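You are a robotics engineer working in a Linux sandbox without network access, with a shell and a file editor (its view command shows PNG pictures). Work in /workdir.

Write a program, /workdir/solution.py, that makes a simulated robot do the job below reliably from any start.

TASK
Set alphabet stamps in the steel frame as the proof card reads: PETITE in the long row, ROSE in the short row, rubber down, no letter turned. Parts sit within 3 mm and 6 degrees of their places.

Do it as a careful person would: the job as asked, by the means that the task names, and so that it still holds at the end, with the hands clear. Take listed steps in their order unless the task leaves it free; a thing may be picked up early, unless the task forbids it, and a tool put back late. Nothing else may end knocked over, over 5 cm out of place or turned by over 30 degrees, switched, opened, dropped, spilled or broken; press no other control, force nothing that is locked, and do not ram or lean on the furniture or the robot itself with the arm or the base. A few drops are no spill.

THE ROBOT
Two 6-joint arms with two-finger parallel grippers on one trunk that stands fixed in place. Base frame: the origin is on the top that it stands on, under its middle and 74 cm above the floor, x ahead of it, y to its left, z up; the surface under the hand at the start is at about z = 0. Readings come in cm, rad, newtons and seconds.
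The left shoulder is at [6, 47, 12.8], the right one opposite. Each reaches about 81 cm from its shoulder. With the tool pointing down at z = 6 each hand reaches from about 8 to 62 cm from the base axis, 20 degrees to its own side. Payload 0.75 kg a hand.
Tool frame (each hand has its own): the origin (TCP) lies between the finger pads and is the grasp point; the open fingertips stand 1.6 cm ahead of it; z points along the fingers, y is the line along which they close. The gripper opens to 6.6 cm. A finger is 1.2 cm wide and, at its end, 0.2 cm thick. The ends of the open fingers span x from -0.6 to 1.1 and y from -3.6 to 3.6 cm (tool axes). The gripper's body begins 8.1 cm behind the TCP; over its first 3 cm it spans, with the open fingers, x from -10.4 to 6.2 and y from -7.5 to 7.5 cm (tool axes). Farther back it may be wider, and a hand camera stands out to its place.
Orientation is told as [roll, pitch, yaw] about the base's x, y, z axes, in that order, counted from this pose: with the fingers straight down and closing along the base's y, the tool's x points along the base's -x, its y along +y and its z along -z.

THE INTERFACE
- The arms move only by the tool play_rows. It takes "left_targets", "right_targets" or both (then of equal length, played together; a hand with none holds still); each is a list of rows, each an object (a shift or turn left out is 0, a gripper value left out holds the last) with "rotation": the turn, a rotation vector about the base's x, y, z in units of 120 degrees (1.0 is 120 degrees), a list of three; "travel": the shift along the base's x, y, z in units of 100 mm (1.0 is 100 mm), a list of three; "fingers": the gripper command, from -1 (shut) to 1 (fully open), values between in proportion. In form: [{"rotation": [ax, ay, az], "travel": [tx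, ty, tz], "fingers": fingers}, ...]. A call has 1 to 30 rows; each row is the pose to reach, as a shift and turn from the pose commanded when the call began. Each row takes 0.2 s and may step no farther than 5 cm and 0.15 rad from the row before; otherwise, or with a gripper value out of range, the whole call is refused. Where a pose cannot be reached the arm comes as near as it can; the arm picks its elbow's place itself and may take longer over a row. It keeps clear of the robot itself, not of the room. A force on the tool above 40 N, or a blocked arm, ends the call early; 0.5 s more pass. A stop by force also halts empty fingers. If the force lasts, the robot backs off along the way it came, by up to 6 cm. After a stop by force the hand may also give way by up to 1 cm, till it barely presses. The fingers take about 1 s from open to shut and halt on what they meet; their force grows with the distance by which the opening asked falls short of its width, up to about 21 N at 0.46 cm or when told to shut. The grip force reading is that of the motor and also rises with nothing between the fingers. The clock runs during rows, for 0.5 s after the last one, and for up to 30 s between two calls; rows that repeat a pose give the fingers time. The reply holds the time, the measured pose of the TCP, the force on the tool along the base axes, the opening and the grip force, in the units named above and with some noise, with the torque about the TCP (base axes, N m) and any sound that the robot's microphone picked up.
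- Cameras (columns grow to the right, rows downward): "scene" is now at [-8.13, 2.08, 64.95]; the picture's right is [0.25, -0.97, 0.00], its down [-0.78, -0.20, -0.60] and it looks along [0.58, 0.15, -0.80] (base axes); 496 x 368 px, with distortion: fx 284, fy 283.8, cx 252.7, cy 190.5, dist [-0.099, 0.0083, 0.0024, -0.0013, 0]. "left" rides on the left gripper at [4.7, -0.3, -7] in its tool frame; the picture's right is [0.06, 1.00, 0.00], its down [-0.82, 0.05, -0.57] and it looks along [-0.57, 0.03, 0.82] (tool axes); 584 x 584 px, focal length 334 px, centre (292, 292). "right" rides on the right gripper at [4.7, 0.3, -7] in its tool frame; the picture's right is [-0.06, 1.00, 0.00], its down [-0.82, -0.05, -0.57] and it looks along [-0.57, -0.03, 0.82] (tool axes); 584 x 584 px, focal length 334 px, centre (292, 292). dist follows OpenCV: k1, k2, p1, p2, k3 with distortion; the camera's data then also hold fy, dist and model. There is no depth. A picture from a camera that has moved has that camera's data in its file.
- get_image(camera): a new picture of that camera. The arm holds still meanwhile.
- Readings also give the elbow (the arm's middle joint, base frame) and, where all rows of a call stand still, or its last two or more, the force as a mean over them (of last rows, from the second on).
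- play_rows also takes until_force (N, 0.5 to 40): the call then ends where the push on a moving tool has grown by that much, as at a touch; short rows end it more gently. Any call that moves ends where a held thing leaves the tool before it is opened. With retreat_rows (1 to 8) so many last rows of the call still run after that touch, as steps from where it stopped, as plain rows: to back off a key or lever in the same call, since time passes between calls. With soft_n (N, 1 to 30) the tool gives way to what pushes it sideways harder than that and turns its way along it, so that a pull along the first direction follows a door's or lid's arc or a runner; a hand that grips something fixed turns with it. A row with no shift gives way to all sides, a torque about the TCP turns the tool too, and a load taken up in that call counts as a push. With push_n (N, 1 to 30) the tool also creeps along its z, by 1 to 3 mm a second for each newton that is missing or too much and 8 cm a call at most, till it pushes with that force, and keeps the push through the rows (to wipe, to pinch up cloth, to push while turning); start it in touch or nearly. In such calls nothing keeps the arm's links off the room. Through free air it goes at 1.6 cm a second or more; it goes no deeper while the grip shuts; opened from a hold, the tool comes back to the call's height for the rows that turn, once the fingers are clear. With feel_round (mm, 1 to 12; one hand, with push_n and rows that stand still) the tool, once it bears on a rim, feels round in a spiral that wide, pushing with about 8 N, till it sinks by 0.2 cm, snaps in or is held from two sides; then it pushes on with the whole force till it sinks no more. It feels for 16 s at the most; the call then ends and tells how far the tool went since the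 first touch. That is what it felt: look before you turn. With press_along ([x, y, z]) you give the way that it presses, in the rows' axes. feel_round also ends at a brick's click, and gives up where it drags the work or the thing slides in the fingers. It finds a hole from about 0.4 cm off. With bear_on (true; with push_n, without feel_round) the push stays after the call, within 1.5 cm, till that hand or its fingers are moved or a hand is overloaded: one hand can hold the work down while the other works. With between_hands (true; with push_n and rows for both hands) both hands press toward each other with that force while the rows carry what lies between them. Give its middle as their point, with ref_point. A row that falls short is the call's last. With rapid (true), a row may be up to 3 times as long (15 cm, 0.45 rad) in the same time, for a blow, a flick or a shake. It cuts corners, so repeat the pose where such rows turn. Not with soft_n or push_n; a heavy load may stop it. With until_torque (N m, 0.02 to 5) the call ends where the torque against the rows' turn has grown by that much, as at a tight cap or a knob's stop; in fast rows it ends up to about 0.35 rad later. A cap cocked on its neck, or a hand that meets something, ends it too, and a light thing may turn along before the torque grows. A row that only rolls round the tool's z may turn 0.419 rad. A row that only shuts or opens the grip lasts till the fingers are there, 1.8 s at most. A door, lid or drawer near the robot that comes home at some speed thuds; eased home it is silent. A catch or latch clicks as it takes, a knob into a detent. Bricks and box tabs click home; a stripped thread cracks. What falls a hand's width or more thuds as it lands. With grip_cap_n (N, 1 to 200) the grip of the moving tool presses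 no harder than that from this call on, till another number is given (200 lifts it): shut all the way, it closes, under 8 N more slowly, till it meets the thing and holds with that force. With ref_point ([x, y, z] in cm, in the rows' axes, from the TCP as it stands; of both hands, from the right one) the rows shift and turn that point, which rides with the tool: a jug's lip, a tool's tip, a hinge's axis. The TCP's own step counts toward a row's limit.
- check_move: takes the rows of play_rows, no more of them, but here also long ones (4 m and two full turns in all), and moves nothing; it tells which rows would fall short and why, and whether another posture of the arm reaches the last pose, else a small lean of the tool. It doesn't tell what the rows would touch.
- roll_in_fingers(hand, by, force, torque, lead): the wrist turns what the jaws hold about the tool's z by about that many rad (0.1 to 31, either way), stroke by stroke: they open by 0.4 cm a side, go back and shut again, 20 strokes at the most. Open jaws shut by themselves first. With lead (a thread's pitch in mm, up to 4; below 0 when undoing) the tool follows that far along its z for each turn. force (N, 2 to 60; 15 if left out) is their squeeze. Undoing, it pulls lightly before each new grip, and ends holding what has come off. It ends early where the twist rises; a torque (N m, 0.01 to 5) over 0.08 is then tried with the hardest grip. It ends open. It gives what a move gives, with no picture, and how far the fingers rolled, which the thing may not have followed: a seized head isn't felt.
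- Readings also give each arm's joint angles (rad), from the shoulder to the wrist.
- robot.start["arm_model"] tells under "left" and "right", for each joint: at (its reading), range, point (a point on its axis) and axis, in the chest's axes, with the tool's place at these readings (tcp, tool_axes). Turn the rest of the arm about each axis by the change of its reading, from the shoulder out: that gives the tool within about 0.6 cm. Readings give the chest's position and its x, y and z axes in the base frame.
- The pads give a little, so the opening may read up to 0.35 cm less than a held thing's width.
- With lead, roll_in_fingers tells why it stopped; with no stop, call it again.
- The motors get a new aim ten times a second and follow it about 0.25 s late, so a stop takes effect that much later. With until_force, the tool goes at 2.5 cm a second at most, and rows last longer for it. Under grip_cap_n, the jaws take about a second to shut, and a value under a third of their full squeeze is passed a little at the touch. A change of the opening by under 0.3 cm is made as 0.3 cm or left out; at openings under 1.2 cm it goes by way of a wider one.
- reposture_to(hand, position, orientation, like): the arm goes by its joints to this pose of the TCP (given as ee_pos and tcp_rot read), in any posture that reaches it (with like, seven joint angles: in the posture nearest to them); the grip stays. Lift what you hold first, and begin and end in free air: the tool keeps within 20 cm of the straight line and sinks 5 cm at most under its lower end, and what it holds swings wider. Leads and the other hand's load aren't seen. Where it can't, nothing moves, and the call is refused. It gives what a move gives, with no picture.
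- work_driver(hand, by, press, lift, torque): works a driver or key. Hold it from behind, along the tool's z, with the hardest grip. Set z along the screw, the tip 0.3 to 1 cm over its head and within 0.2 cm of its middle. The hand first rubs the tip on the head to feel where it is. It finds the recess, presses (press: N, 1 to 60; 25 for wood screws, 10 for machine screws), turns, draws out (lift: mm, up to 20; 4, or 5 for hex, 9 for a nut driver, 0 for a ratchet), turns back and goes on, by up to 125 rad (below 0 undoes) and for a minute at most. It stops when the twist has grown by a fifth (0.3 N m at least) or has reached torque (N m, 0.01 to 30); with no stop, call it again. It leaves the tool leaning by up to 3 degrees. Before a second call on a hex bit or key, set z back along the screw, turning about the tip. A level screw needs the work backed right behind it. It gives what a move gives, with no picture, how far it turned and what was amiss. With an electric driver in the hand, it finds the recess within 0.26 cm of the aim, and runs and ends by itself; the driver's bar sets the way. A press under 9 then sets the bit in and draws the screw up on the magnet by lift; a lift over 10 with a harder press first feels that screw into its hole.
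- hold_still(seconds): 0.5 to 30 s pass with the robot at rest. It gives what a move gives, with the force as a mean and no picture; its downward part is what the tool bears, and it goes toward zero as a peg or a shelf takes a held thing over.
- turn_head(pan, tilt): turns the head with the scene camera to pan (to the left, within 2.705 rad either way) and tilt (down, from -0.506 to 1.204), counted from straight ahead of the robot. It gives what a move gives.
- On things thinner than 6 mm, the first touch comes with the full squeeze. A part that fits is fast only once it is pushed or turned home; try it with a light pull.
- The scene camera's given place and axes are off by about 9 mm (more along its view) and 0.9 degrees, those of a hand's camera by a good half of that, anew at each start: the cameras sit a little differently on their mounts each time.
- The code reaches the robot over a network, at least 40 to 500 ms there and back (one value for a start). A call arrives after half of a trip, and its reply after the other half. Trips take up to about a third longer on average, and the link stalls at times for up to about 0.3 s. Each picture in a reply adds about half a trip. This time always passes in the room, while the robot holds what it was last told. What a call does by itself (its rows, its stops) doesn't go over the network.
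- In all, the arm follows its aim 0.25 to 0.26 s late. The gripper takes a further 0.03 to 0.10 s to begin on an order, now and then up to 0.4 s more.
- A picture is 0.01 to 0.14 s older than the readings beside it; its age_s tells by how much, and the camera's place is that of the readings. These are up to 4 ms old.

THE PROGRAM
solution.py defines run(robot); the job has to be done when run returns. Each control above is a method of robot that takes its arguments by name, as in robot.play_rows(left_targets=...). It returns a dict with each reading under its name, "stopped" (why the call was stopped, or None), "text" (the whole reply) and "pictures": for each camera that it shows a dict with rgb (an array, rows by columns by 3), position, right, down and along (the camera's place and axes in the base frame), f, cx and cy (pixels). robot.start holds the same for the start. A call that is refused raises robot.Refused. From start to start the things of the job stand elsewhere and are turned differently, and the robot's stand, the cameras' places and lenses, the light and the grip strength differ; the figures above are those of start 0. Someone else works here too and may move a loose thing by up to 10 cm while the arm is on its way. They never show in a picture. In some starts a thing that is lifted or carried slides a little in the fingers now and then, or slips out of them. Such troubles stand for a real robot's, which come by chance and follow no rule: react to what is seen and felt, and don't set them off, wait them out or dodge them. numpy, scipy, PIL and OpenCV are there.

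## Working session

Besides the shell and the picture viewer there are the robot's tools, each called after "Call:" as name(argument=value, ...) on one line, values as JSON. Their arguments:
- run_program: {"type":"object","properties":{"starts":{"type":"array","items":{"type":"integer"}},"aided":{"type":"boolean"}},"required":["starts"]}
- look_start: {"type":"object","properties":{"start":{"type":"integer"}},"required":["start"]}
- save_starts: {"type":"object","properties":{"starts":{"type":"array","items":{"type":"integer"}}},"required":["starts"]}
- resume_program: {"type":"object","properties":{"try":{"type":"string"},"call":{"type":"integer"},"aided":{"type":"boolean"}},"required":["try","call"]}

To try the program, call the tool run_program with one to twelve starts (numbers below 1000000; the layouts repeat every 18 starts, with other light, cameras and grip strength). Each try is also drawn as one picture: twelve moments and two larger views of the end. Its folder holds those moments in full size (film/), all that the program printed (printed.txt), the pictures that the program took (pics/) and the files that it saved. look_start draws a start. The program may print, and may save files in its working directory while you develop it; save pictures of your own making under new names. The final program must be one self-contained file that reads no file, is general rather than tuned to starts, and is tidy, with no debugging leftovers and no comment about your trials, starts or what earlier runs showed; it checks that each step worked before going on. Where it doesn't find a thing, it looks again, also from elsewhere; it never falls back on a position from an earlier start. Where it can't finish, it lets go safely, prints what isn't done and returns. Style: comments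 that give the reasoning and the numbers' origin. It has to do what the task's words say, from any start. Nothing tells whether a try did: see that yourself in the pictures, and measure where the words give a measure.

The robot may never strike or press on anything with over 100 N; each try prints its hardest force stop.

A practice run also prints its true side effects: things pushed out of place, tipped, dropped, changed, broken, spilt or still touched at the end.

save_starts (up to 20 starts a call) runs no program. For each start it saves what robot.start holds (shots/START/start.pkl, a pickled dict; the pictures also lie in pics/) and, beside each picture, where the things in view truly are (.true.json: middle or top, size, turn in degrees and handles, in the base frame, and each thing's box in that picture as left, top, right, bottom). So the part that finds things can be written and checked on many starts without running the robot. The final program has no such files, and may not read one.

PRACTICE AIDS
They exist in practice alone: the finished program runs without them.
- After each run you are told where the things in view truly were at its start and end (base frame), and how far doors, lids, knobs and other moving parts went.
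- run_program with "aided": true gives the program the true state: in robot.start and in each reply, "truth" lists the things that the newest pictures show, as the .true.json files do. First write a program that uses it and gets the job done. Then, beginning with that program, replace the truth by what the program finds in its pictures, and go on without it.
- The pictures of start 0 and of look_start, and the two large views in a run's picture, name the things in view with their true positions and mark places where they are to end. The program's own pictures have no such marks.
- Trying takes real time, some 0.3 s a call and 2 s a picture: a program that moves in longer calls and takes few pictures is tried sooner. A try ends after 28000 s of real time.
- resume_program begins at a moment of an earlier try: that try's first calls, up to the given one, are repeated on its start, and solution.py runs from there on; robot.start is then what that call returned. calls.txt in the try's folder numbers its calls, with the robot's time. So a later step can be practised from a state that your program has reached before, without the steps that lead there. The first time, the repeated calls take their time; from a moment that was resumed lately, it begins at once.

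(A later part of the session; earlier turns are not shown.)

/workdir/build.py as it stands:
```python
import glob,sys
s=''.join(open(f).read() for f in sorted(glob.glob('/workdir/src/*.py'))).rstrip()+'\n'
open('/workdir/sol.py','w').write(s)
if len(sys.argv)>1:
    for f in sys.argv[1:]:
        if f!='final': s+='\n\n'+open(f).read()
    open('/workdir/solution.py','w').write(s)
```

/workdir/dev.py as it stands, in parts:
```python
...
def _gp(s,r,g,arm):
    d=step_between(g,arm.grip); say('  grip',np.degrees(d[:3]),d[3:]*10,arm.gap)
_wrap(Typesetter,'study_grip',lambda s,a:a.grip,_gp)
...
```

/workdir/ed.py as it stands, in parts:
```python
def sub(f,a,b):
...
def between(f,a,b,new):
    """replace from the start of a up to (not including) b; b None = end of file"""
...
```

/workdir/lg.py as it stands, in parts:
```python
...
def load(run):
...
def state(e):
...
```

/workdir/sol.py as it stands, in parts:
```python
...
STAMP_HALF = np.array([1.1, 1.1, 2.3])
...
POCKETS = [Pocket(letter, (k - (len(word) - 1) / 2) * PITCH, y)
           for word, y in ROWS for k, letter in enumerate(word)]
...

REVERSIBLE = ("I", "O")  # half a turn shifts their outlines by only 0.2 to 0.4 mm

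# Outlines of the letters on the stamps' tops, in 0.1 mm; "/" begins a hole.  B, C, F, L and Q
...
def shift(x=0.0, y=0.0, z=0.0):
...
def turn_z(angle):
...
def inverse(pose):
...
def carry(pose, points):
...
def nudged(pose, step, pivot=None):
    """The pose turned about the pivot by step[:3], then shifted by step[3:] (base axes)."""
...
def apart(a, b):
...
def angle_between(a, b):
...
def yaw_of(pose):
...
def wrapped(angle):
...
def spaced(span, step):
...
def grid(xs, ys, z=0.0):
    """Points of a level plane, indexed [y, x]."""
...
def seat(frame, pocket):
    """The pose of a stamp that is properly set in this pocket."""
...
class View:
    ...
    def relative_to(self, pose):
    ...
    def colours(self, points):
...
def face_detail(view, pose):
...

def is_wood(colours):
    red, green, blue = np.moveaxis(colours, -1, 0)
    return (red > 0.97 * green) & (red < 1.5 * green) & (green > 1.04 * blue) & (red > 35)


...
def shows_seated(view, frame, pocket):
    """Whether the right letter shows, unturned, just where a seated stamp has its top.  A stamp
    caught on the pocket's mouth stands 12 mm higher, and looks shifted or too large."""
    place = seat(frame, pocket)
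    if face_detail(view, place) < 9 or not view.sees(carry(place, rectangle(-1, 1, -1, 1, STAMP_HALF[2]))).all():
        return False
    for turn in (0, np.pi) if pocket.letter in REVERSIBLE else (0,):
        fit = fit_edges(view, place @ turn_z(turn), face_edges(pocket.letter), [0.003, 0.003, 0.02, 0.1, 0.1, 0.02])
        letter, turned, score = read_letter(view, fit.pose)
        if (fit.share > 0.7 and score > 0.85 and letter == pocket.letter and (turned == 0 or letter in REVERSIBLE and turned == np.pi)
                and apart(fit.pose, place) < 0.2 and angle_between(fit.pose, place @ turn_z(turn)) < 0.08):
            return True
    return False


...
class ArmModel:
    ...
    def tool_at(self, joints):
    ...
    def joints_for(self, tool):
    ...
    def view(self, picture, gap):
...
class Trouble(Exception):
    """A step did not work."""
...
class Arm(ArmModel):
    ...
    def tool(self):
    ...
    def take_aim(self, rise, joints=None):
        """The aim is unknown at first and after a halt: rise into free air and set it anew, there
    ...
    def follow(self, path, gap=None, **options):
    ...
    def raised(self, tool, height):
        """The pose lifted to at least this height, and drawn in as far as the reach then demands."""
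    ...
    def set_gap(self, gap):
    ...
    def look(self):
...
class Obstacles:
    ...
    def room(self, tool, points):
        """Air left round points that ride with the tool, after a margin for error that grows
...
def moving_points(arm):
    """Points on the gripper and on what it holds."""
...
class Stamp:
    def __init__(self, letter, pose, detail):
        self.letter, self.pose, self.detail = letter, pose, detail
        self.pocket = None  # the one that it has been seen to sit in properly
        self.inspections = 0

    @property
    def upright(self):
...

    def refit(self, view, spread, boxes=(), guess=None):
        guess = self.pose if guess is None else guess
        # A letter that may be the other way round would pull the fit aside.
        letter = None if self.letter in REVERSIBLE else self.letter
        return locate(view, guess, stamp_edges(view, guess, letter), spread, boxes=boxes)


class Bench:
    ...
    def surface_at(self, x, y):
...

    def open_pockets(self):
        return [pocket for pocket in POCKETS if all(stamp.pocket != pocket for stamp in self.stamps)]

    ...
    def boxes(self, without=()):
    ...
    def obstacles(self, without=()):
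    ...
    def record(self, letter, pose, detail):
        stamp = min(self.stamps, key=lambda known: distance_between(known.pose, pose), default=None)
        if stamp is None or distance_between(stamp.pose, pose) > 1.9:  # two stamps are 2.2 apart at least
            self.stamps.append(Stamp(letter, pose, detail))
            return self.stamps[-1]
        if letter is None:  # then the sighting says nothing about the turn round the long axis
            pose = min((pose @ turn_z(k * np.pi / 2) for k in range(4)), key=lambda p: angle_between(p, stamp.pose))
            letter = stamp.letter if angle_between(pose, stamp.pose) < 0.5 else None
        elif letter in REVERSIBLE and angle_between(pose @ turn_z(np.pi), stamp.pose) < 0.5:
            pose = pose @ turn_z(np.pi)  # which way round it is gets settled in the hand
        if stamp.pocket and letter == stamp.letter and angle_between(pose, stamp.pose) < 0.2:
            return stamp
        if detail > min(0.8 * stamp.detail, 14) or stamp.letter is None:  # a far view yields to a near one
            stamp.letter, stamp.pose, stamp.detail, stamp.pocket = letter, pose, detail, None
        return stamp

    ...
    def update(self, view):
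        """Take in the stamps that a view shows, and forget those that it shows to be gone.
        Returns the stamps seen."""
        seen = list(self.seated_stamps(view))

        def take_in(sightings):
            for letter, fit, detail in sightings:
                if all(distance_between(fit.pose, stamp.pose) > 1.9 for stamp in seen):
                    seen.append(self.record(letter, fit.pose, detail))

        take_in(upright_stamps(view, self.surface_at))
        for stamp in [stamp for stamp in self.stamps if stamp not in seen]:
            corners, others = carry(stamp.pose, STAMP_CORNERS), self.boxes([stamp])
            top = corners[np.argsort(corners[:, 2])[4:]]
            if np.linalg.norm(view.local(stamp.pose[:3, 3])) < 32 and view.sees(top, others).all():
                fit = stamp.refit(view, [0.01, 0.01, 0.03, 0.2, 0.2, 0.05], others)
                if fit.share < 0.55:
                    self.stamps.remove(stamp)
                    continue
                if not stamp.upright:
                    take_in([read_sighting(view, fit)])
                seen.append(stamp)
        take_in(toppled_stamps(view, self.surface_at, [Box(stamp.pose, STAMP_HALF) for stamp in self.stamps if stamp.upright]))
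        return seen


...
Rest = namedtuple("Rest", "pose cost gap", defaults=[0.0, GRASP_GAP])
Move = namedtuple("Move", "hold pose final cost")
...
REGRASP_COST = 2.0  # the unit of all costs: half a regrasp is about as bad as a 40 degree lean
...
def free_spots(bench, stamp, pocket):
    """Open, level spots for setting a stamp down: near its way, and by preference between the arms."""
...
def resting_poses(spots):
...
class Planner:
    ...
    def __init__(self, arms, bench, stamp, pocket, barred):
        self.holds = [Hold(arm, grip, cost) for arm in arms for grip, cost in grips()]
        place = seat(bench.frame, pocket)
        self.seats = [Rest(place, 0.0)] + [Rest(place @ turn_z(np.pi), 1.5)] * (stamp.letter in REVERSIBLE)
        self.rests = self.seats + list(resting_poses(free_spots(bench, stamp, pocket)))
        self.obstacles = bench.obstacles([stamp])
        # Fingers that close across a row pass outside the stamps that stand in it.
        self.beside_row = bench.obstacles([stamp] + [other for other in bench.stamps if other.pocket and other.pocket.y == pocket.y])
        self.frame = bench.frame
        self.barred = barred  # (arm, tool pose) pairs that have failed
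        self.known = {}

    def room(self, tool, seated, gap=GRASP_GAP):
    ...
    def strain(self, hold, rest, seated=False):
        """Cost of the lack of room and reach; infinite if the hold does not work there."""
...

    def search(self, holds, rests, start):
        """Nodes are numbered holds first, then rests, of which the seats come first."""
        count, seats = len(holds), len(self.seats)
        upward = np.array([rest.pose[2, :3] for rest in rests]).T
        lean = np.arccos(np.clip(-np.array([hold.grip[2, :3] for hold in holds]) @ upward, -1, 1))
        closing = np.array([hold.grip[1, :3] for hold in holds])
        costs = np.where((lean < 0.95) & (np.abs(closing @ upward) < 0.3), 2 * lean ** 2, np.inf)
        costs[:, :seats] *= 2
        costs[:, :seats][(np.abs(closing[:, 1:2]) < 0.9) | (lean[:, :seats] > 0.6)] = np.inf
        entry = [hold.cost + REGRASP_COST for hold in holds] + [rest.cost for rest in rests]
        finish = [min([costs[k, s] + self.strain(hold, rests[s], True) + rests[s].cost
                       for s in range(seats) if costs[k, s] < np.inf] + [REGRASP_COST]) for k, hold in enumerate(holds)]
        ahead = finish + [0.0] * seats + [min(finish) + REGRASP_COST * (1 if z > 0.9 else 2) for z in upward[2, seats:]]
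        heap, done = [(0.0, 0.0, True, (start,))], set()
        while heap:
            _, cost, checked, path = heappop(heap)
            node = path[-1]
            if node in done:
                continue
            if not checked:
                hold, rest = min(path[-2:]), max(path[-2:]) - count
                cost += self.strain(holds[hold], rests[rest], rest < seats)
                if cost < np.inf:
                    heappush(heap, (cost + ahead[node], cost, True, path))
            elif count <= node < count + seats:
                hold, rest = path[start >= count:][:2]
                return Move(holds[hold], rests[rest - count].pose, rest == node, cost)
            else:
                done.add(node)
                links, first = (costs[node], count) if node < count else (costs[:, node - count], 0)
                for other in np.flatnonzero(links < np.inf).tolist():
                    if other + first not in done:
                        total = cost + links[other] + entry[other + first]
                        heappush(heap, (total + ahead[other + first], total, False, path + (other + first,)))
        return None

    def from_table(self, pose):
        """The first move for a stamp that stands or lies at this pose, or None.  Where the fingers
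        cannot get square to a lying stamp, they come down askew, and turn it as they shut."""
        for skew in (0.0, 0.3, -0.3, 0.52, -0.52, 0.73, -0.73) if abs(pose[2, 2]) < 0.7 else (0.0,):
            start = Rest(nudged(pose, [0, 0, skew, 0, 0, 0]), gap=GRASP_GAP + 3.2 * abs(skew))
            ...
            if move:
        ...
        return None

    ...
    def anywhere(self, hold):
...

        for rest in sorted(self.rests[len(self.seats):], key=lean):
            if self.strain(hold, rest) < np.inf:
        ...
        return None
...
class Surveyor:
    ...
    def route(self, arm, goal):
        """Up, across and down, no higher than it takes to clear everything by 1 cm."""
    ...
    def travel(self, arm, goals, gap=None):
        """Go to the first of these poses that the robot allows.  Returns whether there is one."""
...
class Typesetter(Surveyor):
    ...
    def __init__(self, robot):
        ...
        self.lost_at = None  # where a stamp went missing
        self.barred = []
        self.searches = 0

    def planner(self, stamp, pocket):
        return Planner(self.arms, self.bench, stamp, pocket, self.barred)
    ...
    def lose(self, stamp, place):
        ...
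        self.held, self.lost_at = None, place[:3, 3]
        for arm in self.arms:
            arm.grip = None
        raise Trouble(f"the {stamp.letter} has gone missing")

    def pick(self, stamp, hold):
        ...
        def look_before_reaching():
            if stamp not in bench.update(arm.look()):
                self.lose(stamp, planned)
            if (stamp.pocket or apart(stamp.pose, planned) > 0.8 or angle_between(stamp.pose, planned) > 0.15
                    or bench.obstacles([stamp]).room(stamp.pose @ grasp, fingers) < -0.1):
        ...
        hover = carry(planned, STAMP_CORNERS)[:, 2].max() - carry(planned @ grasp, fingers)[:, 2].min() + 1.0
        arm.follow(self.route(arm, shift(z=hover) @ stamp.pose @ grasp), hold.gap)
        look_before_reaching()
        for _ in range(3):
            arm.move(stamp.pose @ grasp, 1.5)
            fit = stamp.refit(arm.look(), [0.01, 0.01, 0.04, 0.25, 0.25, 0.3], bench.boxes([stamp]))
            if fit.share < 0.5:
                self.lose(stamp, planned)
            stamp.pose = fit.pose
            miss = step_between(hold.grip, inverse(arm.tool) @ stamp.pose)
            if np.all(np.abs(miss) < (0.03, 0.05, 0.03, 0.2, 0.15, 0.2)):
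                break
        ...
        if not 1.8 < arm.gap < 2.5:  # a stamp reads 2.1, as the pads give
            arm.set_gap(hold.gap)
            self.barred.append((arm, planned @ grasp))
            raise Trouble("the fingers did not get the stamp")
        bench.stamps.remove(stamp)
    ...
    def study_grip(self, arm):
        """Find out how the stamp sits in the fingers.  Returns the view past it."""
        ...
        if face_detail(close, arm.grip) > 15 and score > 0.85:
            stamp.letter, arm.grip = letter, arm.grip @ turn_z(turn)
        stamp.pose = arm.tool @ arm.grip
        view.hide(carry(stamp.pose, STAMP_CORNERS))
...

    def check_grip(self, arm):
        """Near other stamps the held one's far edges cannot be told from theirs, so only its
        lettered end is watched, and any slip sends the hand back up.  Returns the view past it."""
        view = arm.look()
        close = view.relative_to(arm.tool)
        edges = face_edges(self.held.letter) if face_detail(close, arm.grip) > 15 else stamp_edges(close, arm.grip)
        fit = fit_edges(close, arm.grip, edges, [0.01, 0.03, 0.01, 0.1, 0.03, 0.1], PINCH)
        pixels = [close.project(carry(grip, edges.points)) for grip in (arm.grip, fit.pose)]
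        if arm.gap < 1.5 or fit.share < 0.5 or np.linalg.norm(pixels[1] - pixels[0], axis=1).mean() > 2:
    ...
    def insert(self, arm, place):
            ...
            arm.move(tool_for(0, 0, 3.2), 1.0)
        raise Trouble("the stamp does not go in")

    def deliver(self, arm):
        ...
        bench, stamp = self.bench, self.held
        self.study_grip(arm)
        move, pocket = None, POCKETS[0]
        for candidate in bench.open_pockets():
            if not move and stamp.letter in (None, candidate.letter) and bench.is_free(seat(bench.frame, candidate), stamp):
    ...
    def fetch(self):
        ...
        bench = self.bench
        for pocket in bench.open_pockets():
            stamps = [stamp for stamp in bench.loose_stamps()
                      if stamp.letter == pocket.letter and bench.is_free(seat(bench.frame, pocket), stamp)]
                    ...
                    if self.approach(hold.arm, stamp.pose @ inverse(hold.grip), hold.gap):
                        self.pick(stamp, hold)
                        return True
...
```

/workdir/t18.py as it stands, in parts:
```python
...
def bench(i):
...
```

View /workdir/v/a.png

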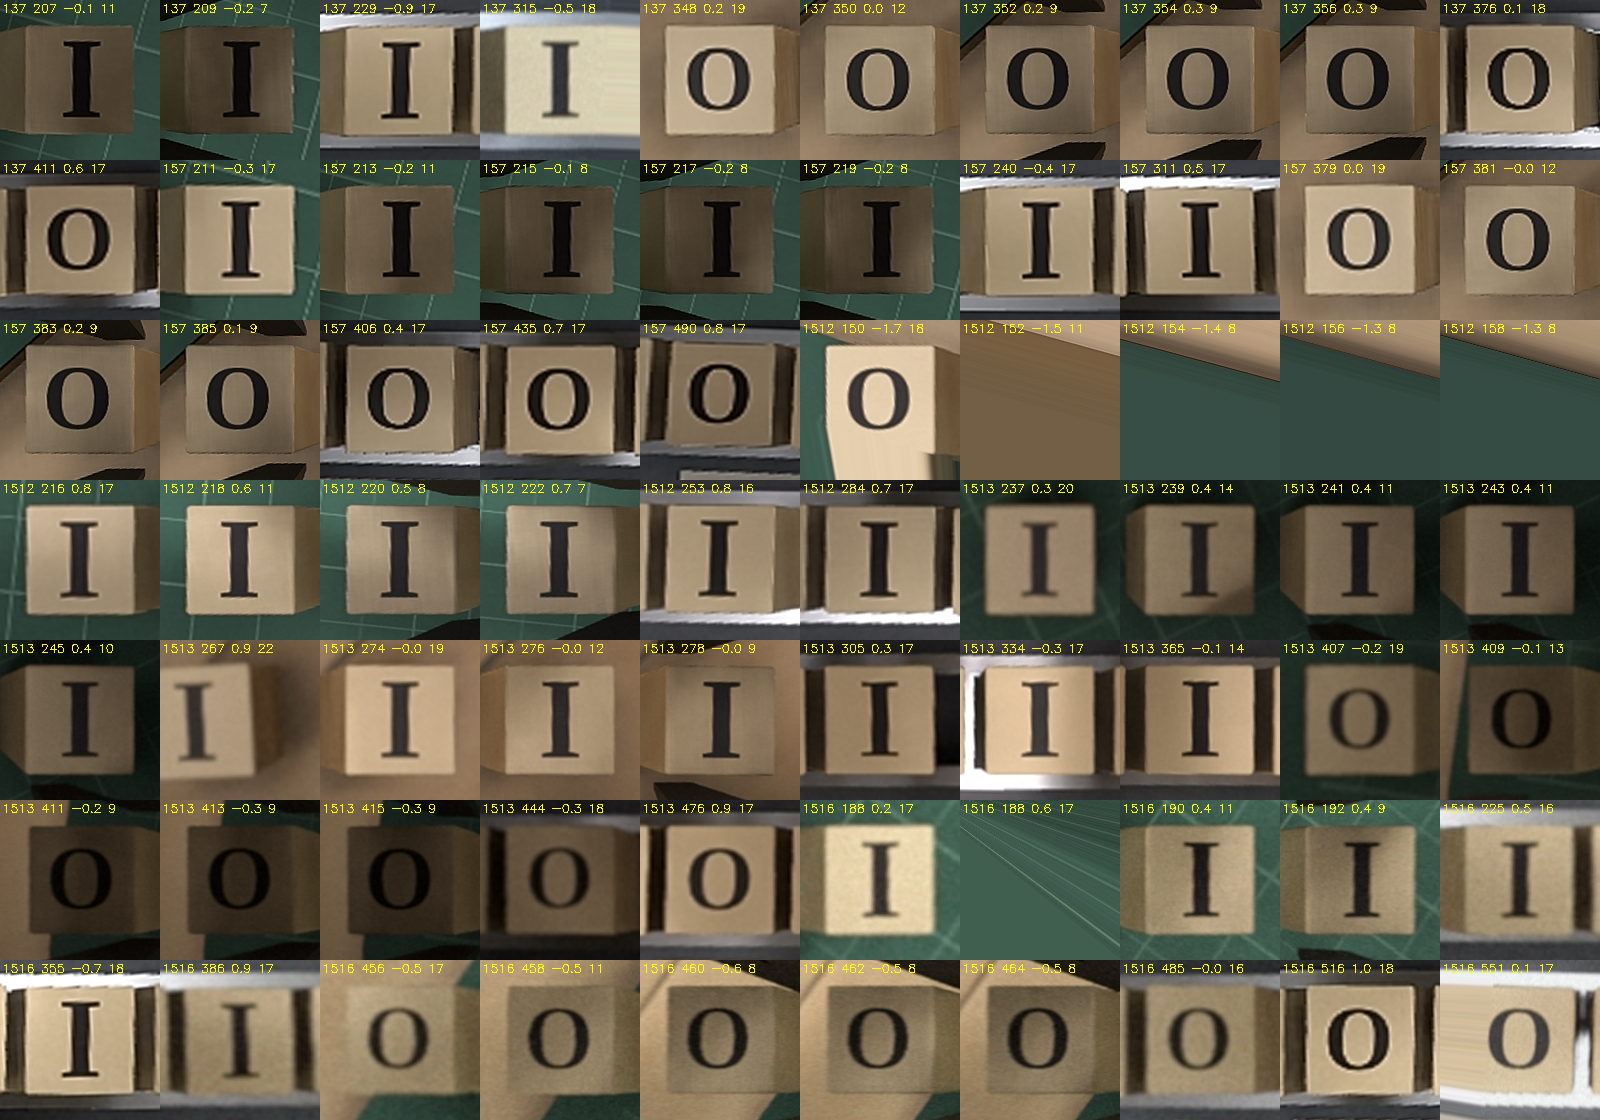

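```bash
cd /workdir && export OMP_NUM_THREADS=1 OPENBLAS_NUM_THREADS=1 && cat > t26.py <<'E'
import lg,sol,glob,sys,pickle,numpy as np,cv2,os
from sol import *
np.set_printoptions(precision=2,suppress=True,linewidth=220)
XS=np.linspace(-0.9,0.9,91); YS=np.linspace(-1.4,1.4,281)
def rect(v,p): return v.colours(carry(p,grid(XS,YS,2.3)))
def build(runs):
    D=[]
    for run in runs:
      d=lg.load(run)
      for e in d['pics']:
        if e['h']=='scene': continue
        if e['held'] in ('I','O'):
            L=e['held']; a,b,v=lg.state(e); kind='hand'
            if a.grip is None or abs(a.grip[1,1])<0.9: continue
            c=v.relative_to(a.tool)
            p=a.tool@(Stamp(L,None,0).refit(c,[0.02,0.08,0.01,0.25,0.1,0.25],guess=a.grip).pose if 'study_grip' in e['by'] else a.grip)
        elif 'pick' in e['by']:
            c=[(L,p) for L,p,_ in e['bench']['stamps'] if L in ('I','O') and p[2,2]>0.9 and np.linalg.norm(p[:3,3]-e['cam']['position'])<16]
            if not c: continue
            a,b,v=lg.state(e); L,p=min(c,key=lambda c:apart(c[1],a.tool)); kind='pick'
            if apart(p,a.tool)>2 or abs((inverse(a.tool)@p)[1,1])<0.9: continue
            p=Stamp(L,p,0).refit(v,[0.01, 0.01, 0.04, 0.25, 0.25, 0.3]).pose
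        else: continue
        t=[t for t in e['truth'] if t['name']=='letter %s stamp'%L.lower()]
        if not t or t[0]['tilt']>35: continue
        if abs(wrapped(yaw_of(p)-np.radians(t[0]['yaw'])))>1.5: p=p@turn_z(np.pi)
        D.append(dict(run=run,L=L,kind=kind,n=e['n'],by=e['by'],im=rect(v,p),eye=carry(inverse(p),v.pose[:3,3])))
    return D
if __name__=='__main__':
    pickle.dump(build(sys.argv[2:]),open(sys.argv[1],'wb'))
E
python3 t26.py io.pkl 012_start0 012_start2 013_start0 013_start3 013_start7 015_start7 015_start12 015_start13 015_start16
cat > t27.py <<'E'
import pickle,numpy as np,cv2,itertools,sys
from t26 import XS,YS
np.set_printoptions(precision=0,suppress=True,linewidth=220)
D=pickle.load(open('io.pkl','rb'))
def peak(g,at):
    c=at
    for w in (0.1,0.06,0.05,0.05,0.05,0.05):
        W=np.maximum(g,0)**2*np.exp(-((YS-c)/w)**2/2)+1e-12; c=(W*YS).sum()/W.sum()
    return c
def glyph(im,L):
    g=im.mean(2); g=g/cv2.blur(cv2.morphologyEx(g,cv2.MORPH_CLOSE,np.ones((41,25))),(9,17))
    g=np.gradient(g,axis=0)*(np.abs(YS)<0.88)[:,None]
    s=[-(g*np.roll(g[::-1],k,0)).sum() for k in range(-20,21)]; k=np.argmax(s[1:-1])+1
    return (k-20+0.5*(s[k-1]-s[k+1])/(s[k-1]-2*s[k]+s[k+1]))*0.005
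def border(im,how):
    P=im[:,np.abs(XS)<0.7]
    if how=='lin': g=np.linalg.norm(np.gradient(P,axis=0),axis=2).mean(1)
    if how=='log': g=np.linalg.norm(np.gradient(np.log(P+5),axis=0),axis=2).mean(1)
    if how=='chr':
        w=P[(np.abs(YS)>0.87)&(np.abs(YS)<1.0)].mean((0,1)); w/=np.linalg.norm(w); R=P-(P@w)[...,None]*w
        g=np.linalg.norm(np.gradient(R.mean(1),axis=0),axis=1)
    a,b=peak(g,1.1),peak(g,-1.1); return (a+b)/2,(a-b)/2
for k,G in itertools.groupby(D,key=lambda d:(d['run'],d['L'],d['kind'])):
    G=list(G)[:7]; gl=np.array([glyph(d['im'],d['L']) for d in G])
    print(*k,'%.1f'%G[-1]['eye'][1],*[h+str(np.round(1000*(gl-[border(d['im'],h)[0] for d in G])).astype(int)) for h in ('lin','log','chr')])
E
python3 t27.py
```

```text
012_start0 I pick -0.7 lin[25 38] log[27 38] chr[37 34]
012_start0 I hand -0.9 lin[44 17 16 23 16 26 16] log[31 16 16 21 16 23 16] chr[ 35 -17  -5  15  -1   6  -1]
012_start0 I pick -0.6 lin[14 17] log[ 7 11] chr[29 -7]
012_start0 I hand -0.6 lin[14 15 14 13 13 14] log[15 15 14 14 14 15] chr[-2  0  6  7  6 11]
012_start0 O pick 0.7 lin[ 9 15] log[ 9 20] chr[ 9 15]
012_start0 O hand 0.6 lin[ 9 12 11 10 11 11] log[16 14 13 11 12 13] chr[ 0 10 11  9 11 12]
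012_start2 I pick 0.2 lin[10 14  0  1] log[ 9 82 -1  2] chr[11 -2  0  1]
012_start2 I hand 0.3 lin[9 9 9 9 4] log[12 10  9  8  8] chr[ 3 -3 -4 16 13]
012_start2 I pick -0.7 lin[19 19] log[20 15] chr[20 20]
012_start2 I hand -0.6 lin[21 18 17 18 17 19 19] log[16 18 17 18 18 18 19] chr[26 15 15 17 15 19 21]
012_start2 O pick 0.7 lin[16 11 10  8] log[15 11 12  9] chr[12 12 12  9]
012_start2 O hand 0.8 lin[ 9 16 15 12 13 12 13] log[13 15 14 12 14 12 14] chr[-7 28 22 13 13 12 13]
013_start0 I pick -0.7 lin[33 37 34] log[36 38 35] chr[40 34 36]
013_start0 I hand -1.0 lin[40 15 19 21 18 37 17] log[38 19 22 21 24 35 23] chr[ 29  -8 -13  15  -8  -1   5]
013_start0 O pick 0.7 lin[ 8 20 22] log[ 8 28 26] chr[ 7 14  6]
013_start0 O hand 0.6 lin[19 10 11 10 10 10] log[21 13 13 12 12 12] chr[-11   9   9  10   9   9]
013_start3 I pick -0.3 lin[12 18] log[13 22] chr[ 12 -17]
013_start3 I hand -0.2 lin[49  2 11 10  5  9] log[52  7 26 23  9 18] chr[30 16 18 16 16 17]
013_start3 O pick -0.0 lin[24 23 24] log[24 23 23] chr[10 15 35]
013_start3 O hand 0.1 lin[12 18 19 19 19 20] log[10 19 19 19 20 20] chr[71 18 20 25 20 23]
013_start7 I pick -0.2 lin[11 14] log[10 14] chr[10 14]
013_start7 I hand -0.2 lin[16 14 11 11 10 10] log[17 11 11 11 10 10] chr[ 16 -11  10  31  33  32]
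013_start7 O pick 0.3 lin[ 8 23 22 22] log[ 8 20 21 21] chr[10 12 13 13]
013_start7 O hand 0.2 lin[17 18 19 19 19 19] log[17 19 19 19 19 19] chr[21 18 19 20 20 20]
015_start7 I pick -0.2 lin[10 15 14 14] log[ 9 14 13 13] chr[14 13 15 14]
015_start7 I hand -0.2 lin[15 14 11 12 10 10] log[16 12 11 12 11 10] chr[16 -9 38 49 47 46]
015_start7 O pick 0.1 lin[ 6 29 27] log[ 6 24 24] chr[ 8 19 19]
015_start7 O hand 0.1 lin[16 20 20 21 21 21] log[15 21 21 22 21 21] chr[22 20 21 22 21 21]
015_start12 I pick 0.7 lin[ 5  8 10] log[ 7  9 11] chr[11  7  7]
015_start12 I hand 0.6 lin[ 0  3  3  8 15 14  8] log[-1  2  2 11 14 13 10] chr[ -7  17  16 -13 -29 -18  -9]
015_start13 I pick 0.4 lin[ 5 12 10 12] log[0 9 7 9] chr[-10   7   7  11]
015_start13 I hand 0.4 lin[11 13 13 11 10] log[ 8 13 13 11 10] chr[32 12 11 11 11]
015_start13 I pick -0.0 lin[ 7 16] log[ 8 17] chr[ 7 17]
015_start13 I hand -0.1 lin[13 10 10 17 17 16 16] log[14 10 11 15 16 15 16] chr[14 13 14 15 16 14 12]
015_start13 O pick -0.3 lin[20 23 25 19] log[20 25 30 24] chr[33 22 23 23]
015_start13 O hand -0.4 lin[29 30 26 26 23 25 21] log[26 28 25 26 23 26 21] chr[57 51 24 33 20 14  4]
015_start16 I pick 0.4 lin[10  4] log[11  5] chr[11 13]
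015_start16 I hand 0.5 lin[ 18 -12 -12 -10  -8  -6 -14] log[ 17 -11 -11 -11  -8  -6 -13] chr[ 7 14 10 14 14 30 21]
015_start16 O pick -0.5 lin[28 29 30 28] log[36 30 31 29] chr[49 11 11  8]
015_start16 O hand -0.4 lin[38 24 27 26 30 28] log[53 27 34 28 30 28] chr[18 24 23 19  6 26]
```

```bash
cd /workdir && export OMP_NUM_THREADS=1 OPENBLAS_NUM_THREADS=1 && cat > t28.py <<'E'
import pickle,numpy as np,cv2,itertools,sys
from t26 import XS,YS
exec(open('t27.py').read().split('for k,G')[0].split('\n',2)[2])
np.set_printoptions(precision=2)
def sim(im):
    P=im[:,np.abs(XS)<0.7].mean(1); g=np.gradient(P,axis=0); c,h=border(im,'lin'); t=np.linspace(-.2,.2,41)
    a=np.array([np.interp(c+h+t,YS,g[:,k]) for k in range(3)]); b=-np.array([np.interp(c-h-t,YS,g[:,k]) for k in range(3)])
    return np.linalg.norm(a-b)/np.linalg.norm(a+b)
R=np.array([[d['L']=='O',d['kind']=='hand',d['eye'][1]/(d['eye'][2]-2.3),sim(d['im'])]+[1000*(glyph(d['im'],d['L'])-border(d['im'],h)[0]) for h in ('lin','log','chr')] for d in D])
for j,h in enumerate(('lin','log','chr')):
    A=np.c_[1-R[:,0],R[:,0],R[:,2]]; m=R[:,3]<0.2; x=np.linalg.lstsq(A[m],R[m,4+j],rcond=None)[0]; r=R[:,4+j]-A@x
    print(h,x,[(lo,int(((R[:,3]>lo)&(R[:,3]<hi)).sum()),np.sqrt(np.mean(r[(R[:,3]>lo)&(R[:,3]<hi)]**2)).round(1)) for lo,hi in ((0,.07),(.07,.12),(.12,.2),(.2,.3),(.3,.5),(.5,9))])
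E
python3 t28.py
```

```text
lin [ 12.32  18.51 -49.2 ] [(0, 14, np.float64(2.7)), (0.07, 39, np.float64(3.1)), (0.12, 44, np.float64(2.8)), (0.2, 30, np.float64(5.5)), (0.3, 36, np.float64(8.2)), (0.5, 51, np.float64(12.8))]
log [ 12.48  19.4  -54.85] [(0, 14, np.float64(2.7)), (0.07, 39, np.float64(2.9)), (0.12, 44, np.float64(2.4)), (0.2, 30, np.float64(5.7)), (0.3, 36, np.float64(8.9)), (0.5, 51, np.float64(16.2))]
chr [ 9.04 16.87 -3.78] [(0, 14, np.float64(5.4)), (0.07, 39, np.float64(7.4)), (0.12, 44, np.float64(9.6)), (0.2, 30, np.float64(17.5)), (0.3, 36, np.float64(19.8)), (0.5, 51, np.float64(15.7))]
```

```bash
cd /workdir && export OMP_NUM_THREADS=1 OPENBLAS_NUM_THREADS=1 && cat > t28.py <<'E'
import pickle,numpy as np,cv2,itertools,sys
from t26 import XS,YS
np.set_printoptions(precision=2,suppress=True,linewidth=220)
D=sum([pickle.load(open(f,'rb')) for f in sys.argv[1:]],[])
def mirror_line(image,zone):
    slopes=np.gradient(image,axis=0)*zone[:,None]
    s=np.array([-(slopes*np.roll(slopes[::-1],k,0)).sum() for k in range(-20,21)])/(slopes**2).sum()
    k=np.argmax(s[1:-1])+1
    return (k-20+0.5*(s[k-1]-s[k+1])/min(s[k-1]-2*s[k]+s[k+1],-1e-6))*0.005,s[k]
def meas(im):
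    im=im[:,np.abs(XS)<0.7]; g=im.mean(2); g=g/(cv2.blur(cv2.morphologyEx(g,cv2.MORPH_CLOSE,np.ones((41,25))),(9,17))+1)
    a,ra=mirror_line(g,np.abs(YS)<0.88); b,rb=mirror_line(im.mean(1),np.abs(np.abs(YS)-1.1)<0.2)
    return 1000*(a-b),np.sqrt((1-rb)/(1+rb)),ra
R=np.array([[d['L']=='O',d['kind']=='hand',d['eye'][1]/(d['eye'][2]-2.3),*meas(d['im'])] for d in D])
A=np.c_[1-R[:,0],R[:,0],R[:,2]]; m=R[:,4]<0.2; x=np.linalg.lstsq(A[m],R[m,3],rcond=None)[0]; r=R[:,3]-A@x
print(x,R[:,5].min(),[(lo,int(((R[:,4]>lo)&(R[:,4]<hi)).sum()),float(np.sqrt(np.mean(r[(R[:,4]>lo)&(R[:,4]<hi)]**2)).round(1))) for lo,hi in ((0,.07),(.07,.12),(.12,.2),(.2,.3),(.3,.4),(.4,.6),(.6,9))])
ev=np.clip(2*12*(R[:,3]+50*R[:,2])/(9+(25*R[:,4])**2),-10,10)*(R[:,4]<0.6)
for k,G in itertools.groupby(zip(D,ev),key=lambda d:(d[0]['run'],d[0]['L'])):
    print(*k,*['%s%.0f'%(d['kind'][0],e) for d,e in G if 'insert' not in d['by']])
E
python3 t28.py io.pkl
```

```text
[ 12.01  19.16 -47.47] 0.8887314200401306 [(0, 9, 4.0), (0.07, 41, 3.2), (0.12, 47, 5.8), (0.2, 37, 10.8), (0.3, 29, 11.5), (0.4, 25, 21.5), (0.6, 26, 40.2)]
012_start0 I p8 p1 h7 h10 p-0 p0 h7 h8
012_start0 O p10 p6 h-4 h10
012_start2 I p10 p0 p0 p2 h-0 h3 h4 h7 h5 p10 p4 h-0 h10
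012_start2 O p5 p5 p8 p9 h6 h10 h10 h10
013_start0 I p8 p2 p3 h10 h9
013_start0 O p10 p7 p8 h10 h10
013_start3 I p10 p0 h3 h3
013_start3 O p5 p8 p8 h5 h10
013_start7 I p9 p10 h3 h0
013_start7 O p4 p0 p0 p-0 h10 h10
015_start7 I p2 p5 p9 p4 h3 h1
015_start7 O p3 p0 p0 h10 h10
015_start12 I p10 p10 p10 h4 h10 h10 h5
015_start13 I p3 p10 p10 p10 h7 h10 h10 h10 h10 p4 p3 h8 h6 h7 h10
015_start13 O p10 p0 p0 p0 h10 h10
015_start16 I p10 p3 h10 h-0
015_start16 O p-0 p0 p4 p0 h8 h7
```

```bash
cd /workdir && export OMP_NUM_THREADS=1 OPENBLAS_NUM_THREADS=1 && cat > e1.py <<'E'
from ed import *
sub('20','''REVERSIBLE = ("I", "O")  # half a turn shifts their outlines by only 0.2 to 0.4 mm
''','''# Half a turn leaves these letters as they are, except that they are printed a little high.
REVERSIBLE = ("I", "O")
PRINT_OFFSET = 0.012
''')
sub('50','''def is_wood(colours):''','''def mirror_line(image, zone):
    """By how many rows the line about which this zone of an image mirrors itself lies off its
    middle, and how unlike the two halves are (0 to 1)."""
    slopes = np.gradient(image, axis=0) * zone[:, None] + 1e-9
    scores = np.array([-(slopes * np.roll(slopes[::-1], k, 0)).sum() for k in range(-20, 21)]) / (slopes ** 2).sum()
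    best = np.argmax(scores[1:-1])
    before, at, after = scores[best:best + 3]
    rows = best - 19 + 0.5 * (before - after) / min(before - 2 * at + after, -1e-6)
    return rows / 2, np.sqrt(abs(1 - at) / (1 + max(at, 0)))


def right_way_odds(view, pose):
    """Log odds that an I or O is the way round that the pose has it, from how far the letter's
    middle lies above that of the face.  Light from one side shifts the eased edges, so a view
    counts the less, the more unlike the two look."""
    eye = carry(inverse(pose), view.pose[:3, 3]) - [0, 0, STAMP_HALF[2]]
    if abs(eye[1]) > 1.3 or face_detail(view, pose) < 12:
        return 0.0
    ys, step = np.linspace(-1.4, 1.4, 281, retstep=True)
    colours = view.colours(carry(pose, grid(spaced((-0.7, 0.7), 0.02), ys, STAMP_HALF[2])))
    grey = colours.mean(2)
    grey /= cv2.blur(cv2.morphologyEx(grey, cv2.MORPH_CLOSE, np.ones((41, 25))), (9, 17)) + 1  # shadows
    letter, _ = mirror_line(grey, np.abs(ys) < 0.88)
    face, unlike = mirror_line(colours.mean(1), np.abs(np.abs(ys) - STAMP_HALF[1]) < 0.2)
    offset = (letter - face) * step + 0.05 * eye[1] / eye[2]  # the edges lie 0.5 mm below the print
    variance = 0.003 ** 2 + (0.035 * unlike) ** 2
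    return float(np.clip(2 * PRINT_OFFSET * np.clip(offset, -0.03, 0.03) / variance, -10, 10))


def is_wood(colours):''')
sub('80','''        self.inspections = 0
''','''        self.inspections = 0
        self.right_way = 0.0  # for an I or O, the log odds that the pose has it the right way round
''')
sub('80','''    def open_pockets(self):''','''    def settled(self, pose):
        """The pose laid flat on the surface, if it is so to within what a picture can tell."""
        axis = np.argmax(np.abs(pose[2, :3]))
        tilt = np.cross(pose[:3, axis] * np.sign(pose[2, axis]), [0, 0, 1])
        sink = self.surface_at(*pose[:2, 3]) + STAMP_HALF[axis] - pose[2, 3]
        return nudged(pose, np.r_[tilt, 0, 0, sink]) if np.linalg.norm(tilt) < 0.1 and abs(sink) < 0.4 else pose

    def open_pockets(self):''')
sub('80','''0.2, 0.2, 0.05], others)''','''0.2, 0.2, 0.05], others, self.settled(stamp.pose))''')
sub('80','''            stamp.letter, stamp.pose, stamp.detail, stamp.pocket = letter''','''            stamp.right_way *= angle_between(pose, stamp.pose) < 0.5
            stamp.letter, stamp.pose, stamp.detail, stamp.pocket = letter''')
between('85','''        place = seat(bench.frame, pocket)
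        self.seats''','''        self.obstacles =''','''        self.rests = [Rest(seat(bench.frame, pocket)), *resting_poses(free_spots(bench, stamp, pocket))]
''')
between('85','''    def search(self, holds''','''    def from_table''','''    def search(self, holds, rests, start):
        """Nodes are numbered holds first, then rests, of which the pocket comes first."""
        count = len(holds)
        upward = np.array([rest.pose[2, :3] for rest in rests]).T
        lean = np.arccos(np.clip(-np.array([hold.grip[2, :3] for hold in holds]) @ upward, -1, 1))
        closing = np.array([hold.grip[1, :3] for hold in holds])
        costs = np.where((lean < 0.95) & (np.abs(closing @ upward) < 0.3), 2 * lean ** 2, np.inf)
        costs[:, 0] = np.where((lean[:, 0] < 0.6) & (np.abs(closing[:, 1]) > 0.9), 2 * costs[:, 0], np.inf)
        entry = [hold.cost + REGRASP_COST for hold in holds] + [rest.cost for rest in rests]
        finish = [min(cost + self.strain(hold, rests[0], True), REGRASP_COST) if cost < np.inf else REGRASP_COST
                  for hold, cost in zip(holds, costs[:, 0])]
        ahead = finish + [0.0] + [min(finish) + REGRASP_COST * (1 if z > 0.9 else 2) for z in upward[2, 1:]]
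        heap, done = [(0.0, 0.0, True, (start,))], set()
        while heap:
            _, cost, checked, path = heappop(heap)
            node = path[-1]
            if node in done:
                continue
            if not checked:
                hold, rest = min(path[-2:]), max(path[-2:]) - count
                cost += self.strain(holds[hold], rests[rest], rest == 0)
                if cost < np.inf:
                    heappush(heap, (cost + ahead[node], cost, True, path))
            elif node == count:
                hold, rest = path[start >= count:][:2]
                return Move(holds[hold], rests[rest - count].pose, rest == node, cost)
            else:
                done.add(node)
                links, first = (costs[node], count) if node < count else (costs[:, node - count], 0)
                for other in np.flatnonzero(links < np.inf).tolist():
                    if other + first not in done:
                        total = cost + links[other] + entry[other + first]
                        heappush(heap, (total + ahead[other + first], total, False, path + (other + first,)))
        return None

''')
sub('85','self.rests[len(self.seats):]','self.rests[1:]')
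sub('95','''            if stamp not in bench.update(arm.look()):
                self.lose(stamp, planned)
''','''            view = arm.look()
            if stamp not in bench.update(view):
                self.lose(stamp, planned)
            stamp.weigh(view, stamp.pose)
''')
sub('80','''    def refit(self, view''','''    def weigh(self, view, pose):
        if self.letter in REVERSIBLE:
            self.right_way += right_way_odds(view, pose)

    def refit(self, view''')
sub('95','''        arm.follow(self.route(arm, shift(z=hover) @ stamp.pose @ grasp), hold.gap)
''','''        arm.set_gap(hold.gap)
        arm.follow(self.route(arm, shift(z=hover) @ stamp.pose @ grasp))
''')
sub('95','''            fit = stamp.refit(arm.look(), [0.01, 0.01, 0.04, 0.25, 0.25, 0.3], bench.boxes([stamp]))
''','''            view = arm.look()
            fit = stamp.refit(view, [0.01, 0.01, 0.04, 0.25, 0.25, 0.3], bench.boxes([stamp]))
''')
sub('95','''            stamp.pose = fit.pose
            miss''','''            stamp.pose = fit.pose
            stamp.weigh(view, fit.pose)
            miss''')
sub('95','''            stamp.letter, arm.grip = letter, arm.grip @ turn_z(turn)
''','''            stamp.letter, arm.grip = letter, arm.grip @ turn_z(turn % np.pi if letter in REVERSIBLE else turn)
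        stamp.weigh(close, arm.grip)
        if stamp.right_way < 0:
            stamp.right_way, arm.grip = -stamp.right_way, arm.grip @ turn_z(np.pi)
''')
sub('95','''    def check_grip(self, arm):''','''    def turn_to_light(self, arm):
        """While it is doubtful which way round a held I or O is, look at it under other light."""
        start = arm.raised(arm.tool, 14)
        joints = arm.joints_for(start)
        for spin in np.array([0.5, 1, 1.5, 1.75, 1.25, 0.75, 0.25]) * np.pi:
            if self.held.letter not in REVERSIBLE or self.held.right_way > 20 or abs(arm.grip[1, 1]) < 0.9:
                return
            goal = arm.tool_at(np.r_[joints[:5], np.clip(wrapped(joints[5] + spin), -2.8, 2.8)])
            if self.bench.obstacles().room(goal, moving_points(arm)) > 1 and self.travel(arm, [goal]):
                self.study_grip(arm)

    def check_grip(self, arm):''')
sub('95','''        self.study_grip(arm)
        move, pocket''','''        self.study_grip(arm)
        self.turn_to_light(arm)
        move, pocket''')
sub('95','''        self.barred = []
''','''        self.barred = []
        self.working_at = None  # the arm and tool pose of the present step
        self.attempts = dict.fromkeys(POCKETS, 0)
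''')
sub('95','''            return True
        self.barred.append((arm, tool))''','''            self.working_at = arm, tool
            return True
        self.barred.append((arm, tool))''')
sub('95','''        for pocket in bench.open_pockets():
            stamps =''','''        # A stamp takes up to three grasps; after that the other pockets have their turn.
        for pocket in sorted(bench.open_pockets(), key=lambda pocket: self.attempts[pocket] // 4):
            stamps =''')
sub('95','''                        self.pick(stamp, hold)''','''                        self.attempts[pocket] += 1
                        self.pick(stamp, hold)''')
sub('95','''        for arm in self.arms:
            if arm.aim is None:
                arm.take_aim(4)
        unread''','''        if self.working_at and self.working_at[0].aim is None:  # the arm was halted there
            self.barred.append(self.working_at)
        self.working_at = None
        for arm in self.arms:
            if arm.aim is None:
                arm.take_aim(4)
        unread''')
sub('95','''        raise Trouble("the stamp does not go in")''','''        self.barred.append(self.working_at)
        raise Trouble("the stamp does not go in")''')
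sub('95','''            self.barred.append((arm, planned @ grasp))''','''            self.barred.append(self.working_at)''')
sub('dev.py',"d[3:]*10,arm.gap)","d[3:]*10,arm.gap,*([s.held.letter,'odds %.0f'%s.held.right_way] if s.held.letter in REVERSIBLE else []))")
E
python3 e1.py && python3 build.py dev.py && python3 -c "import sol"
```

```text
(no output)
```

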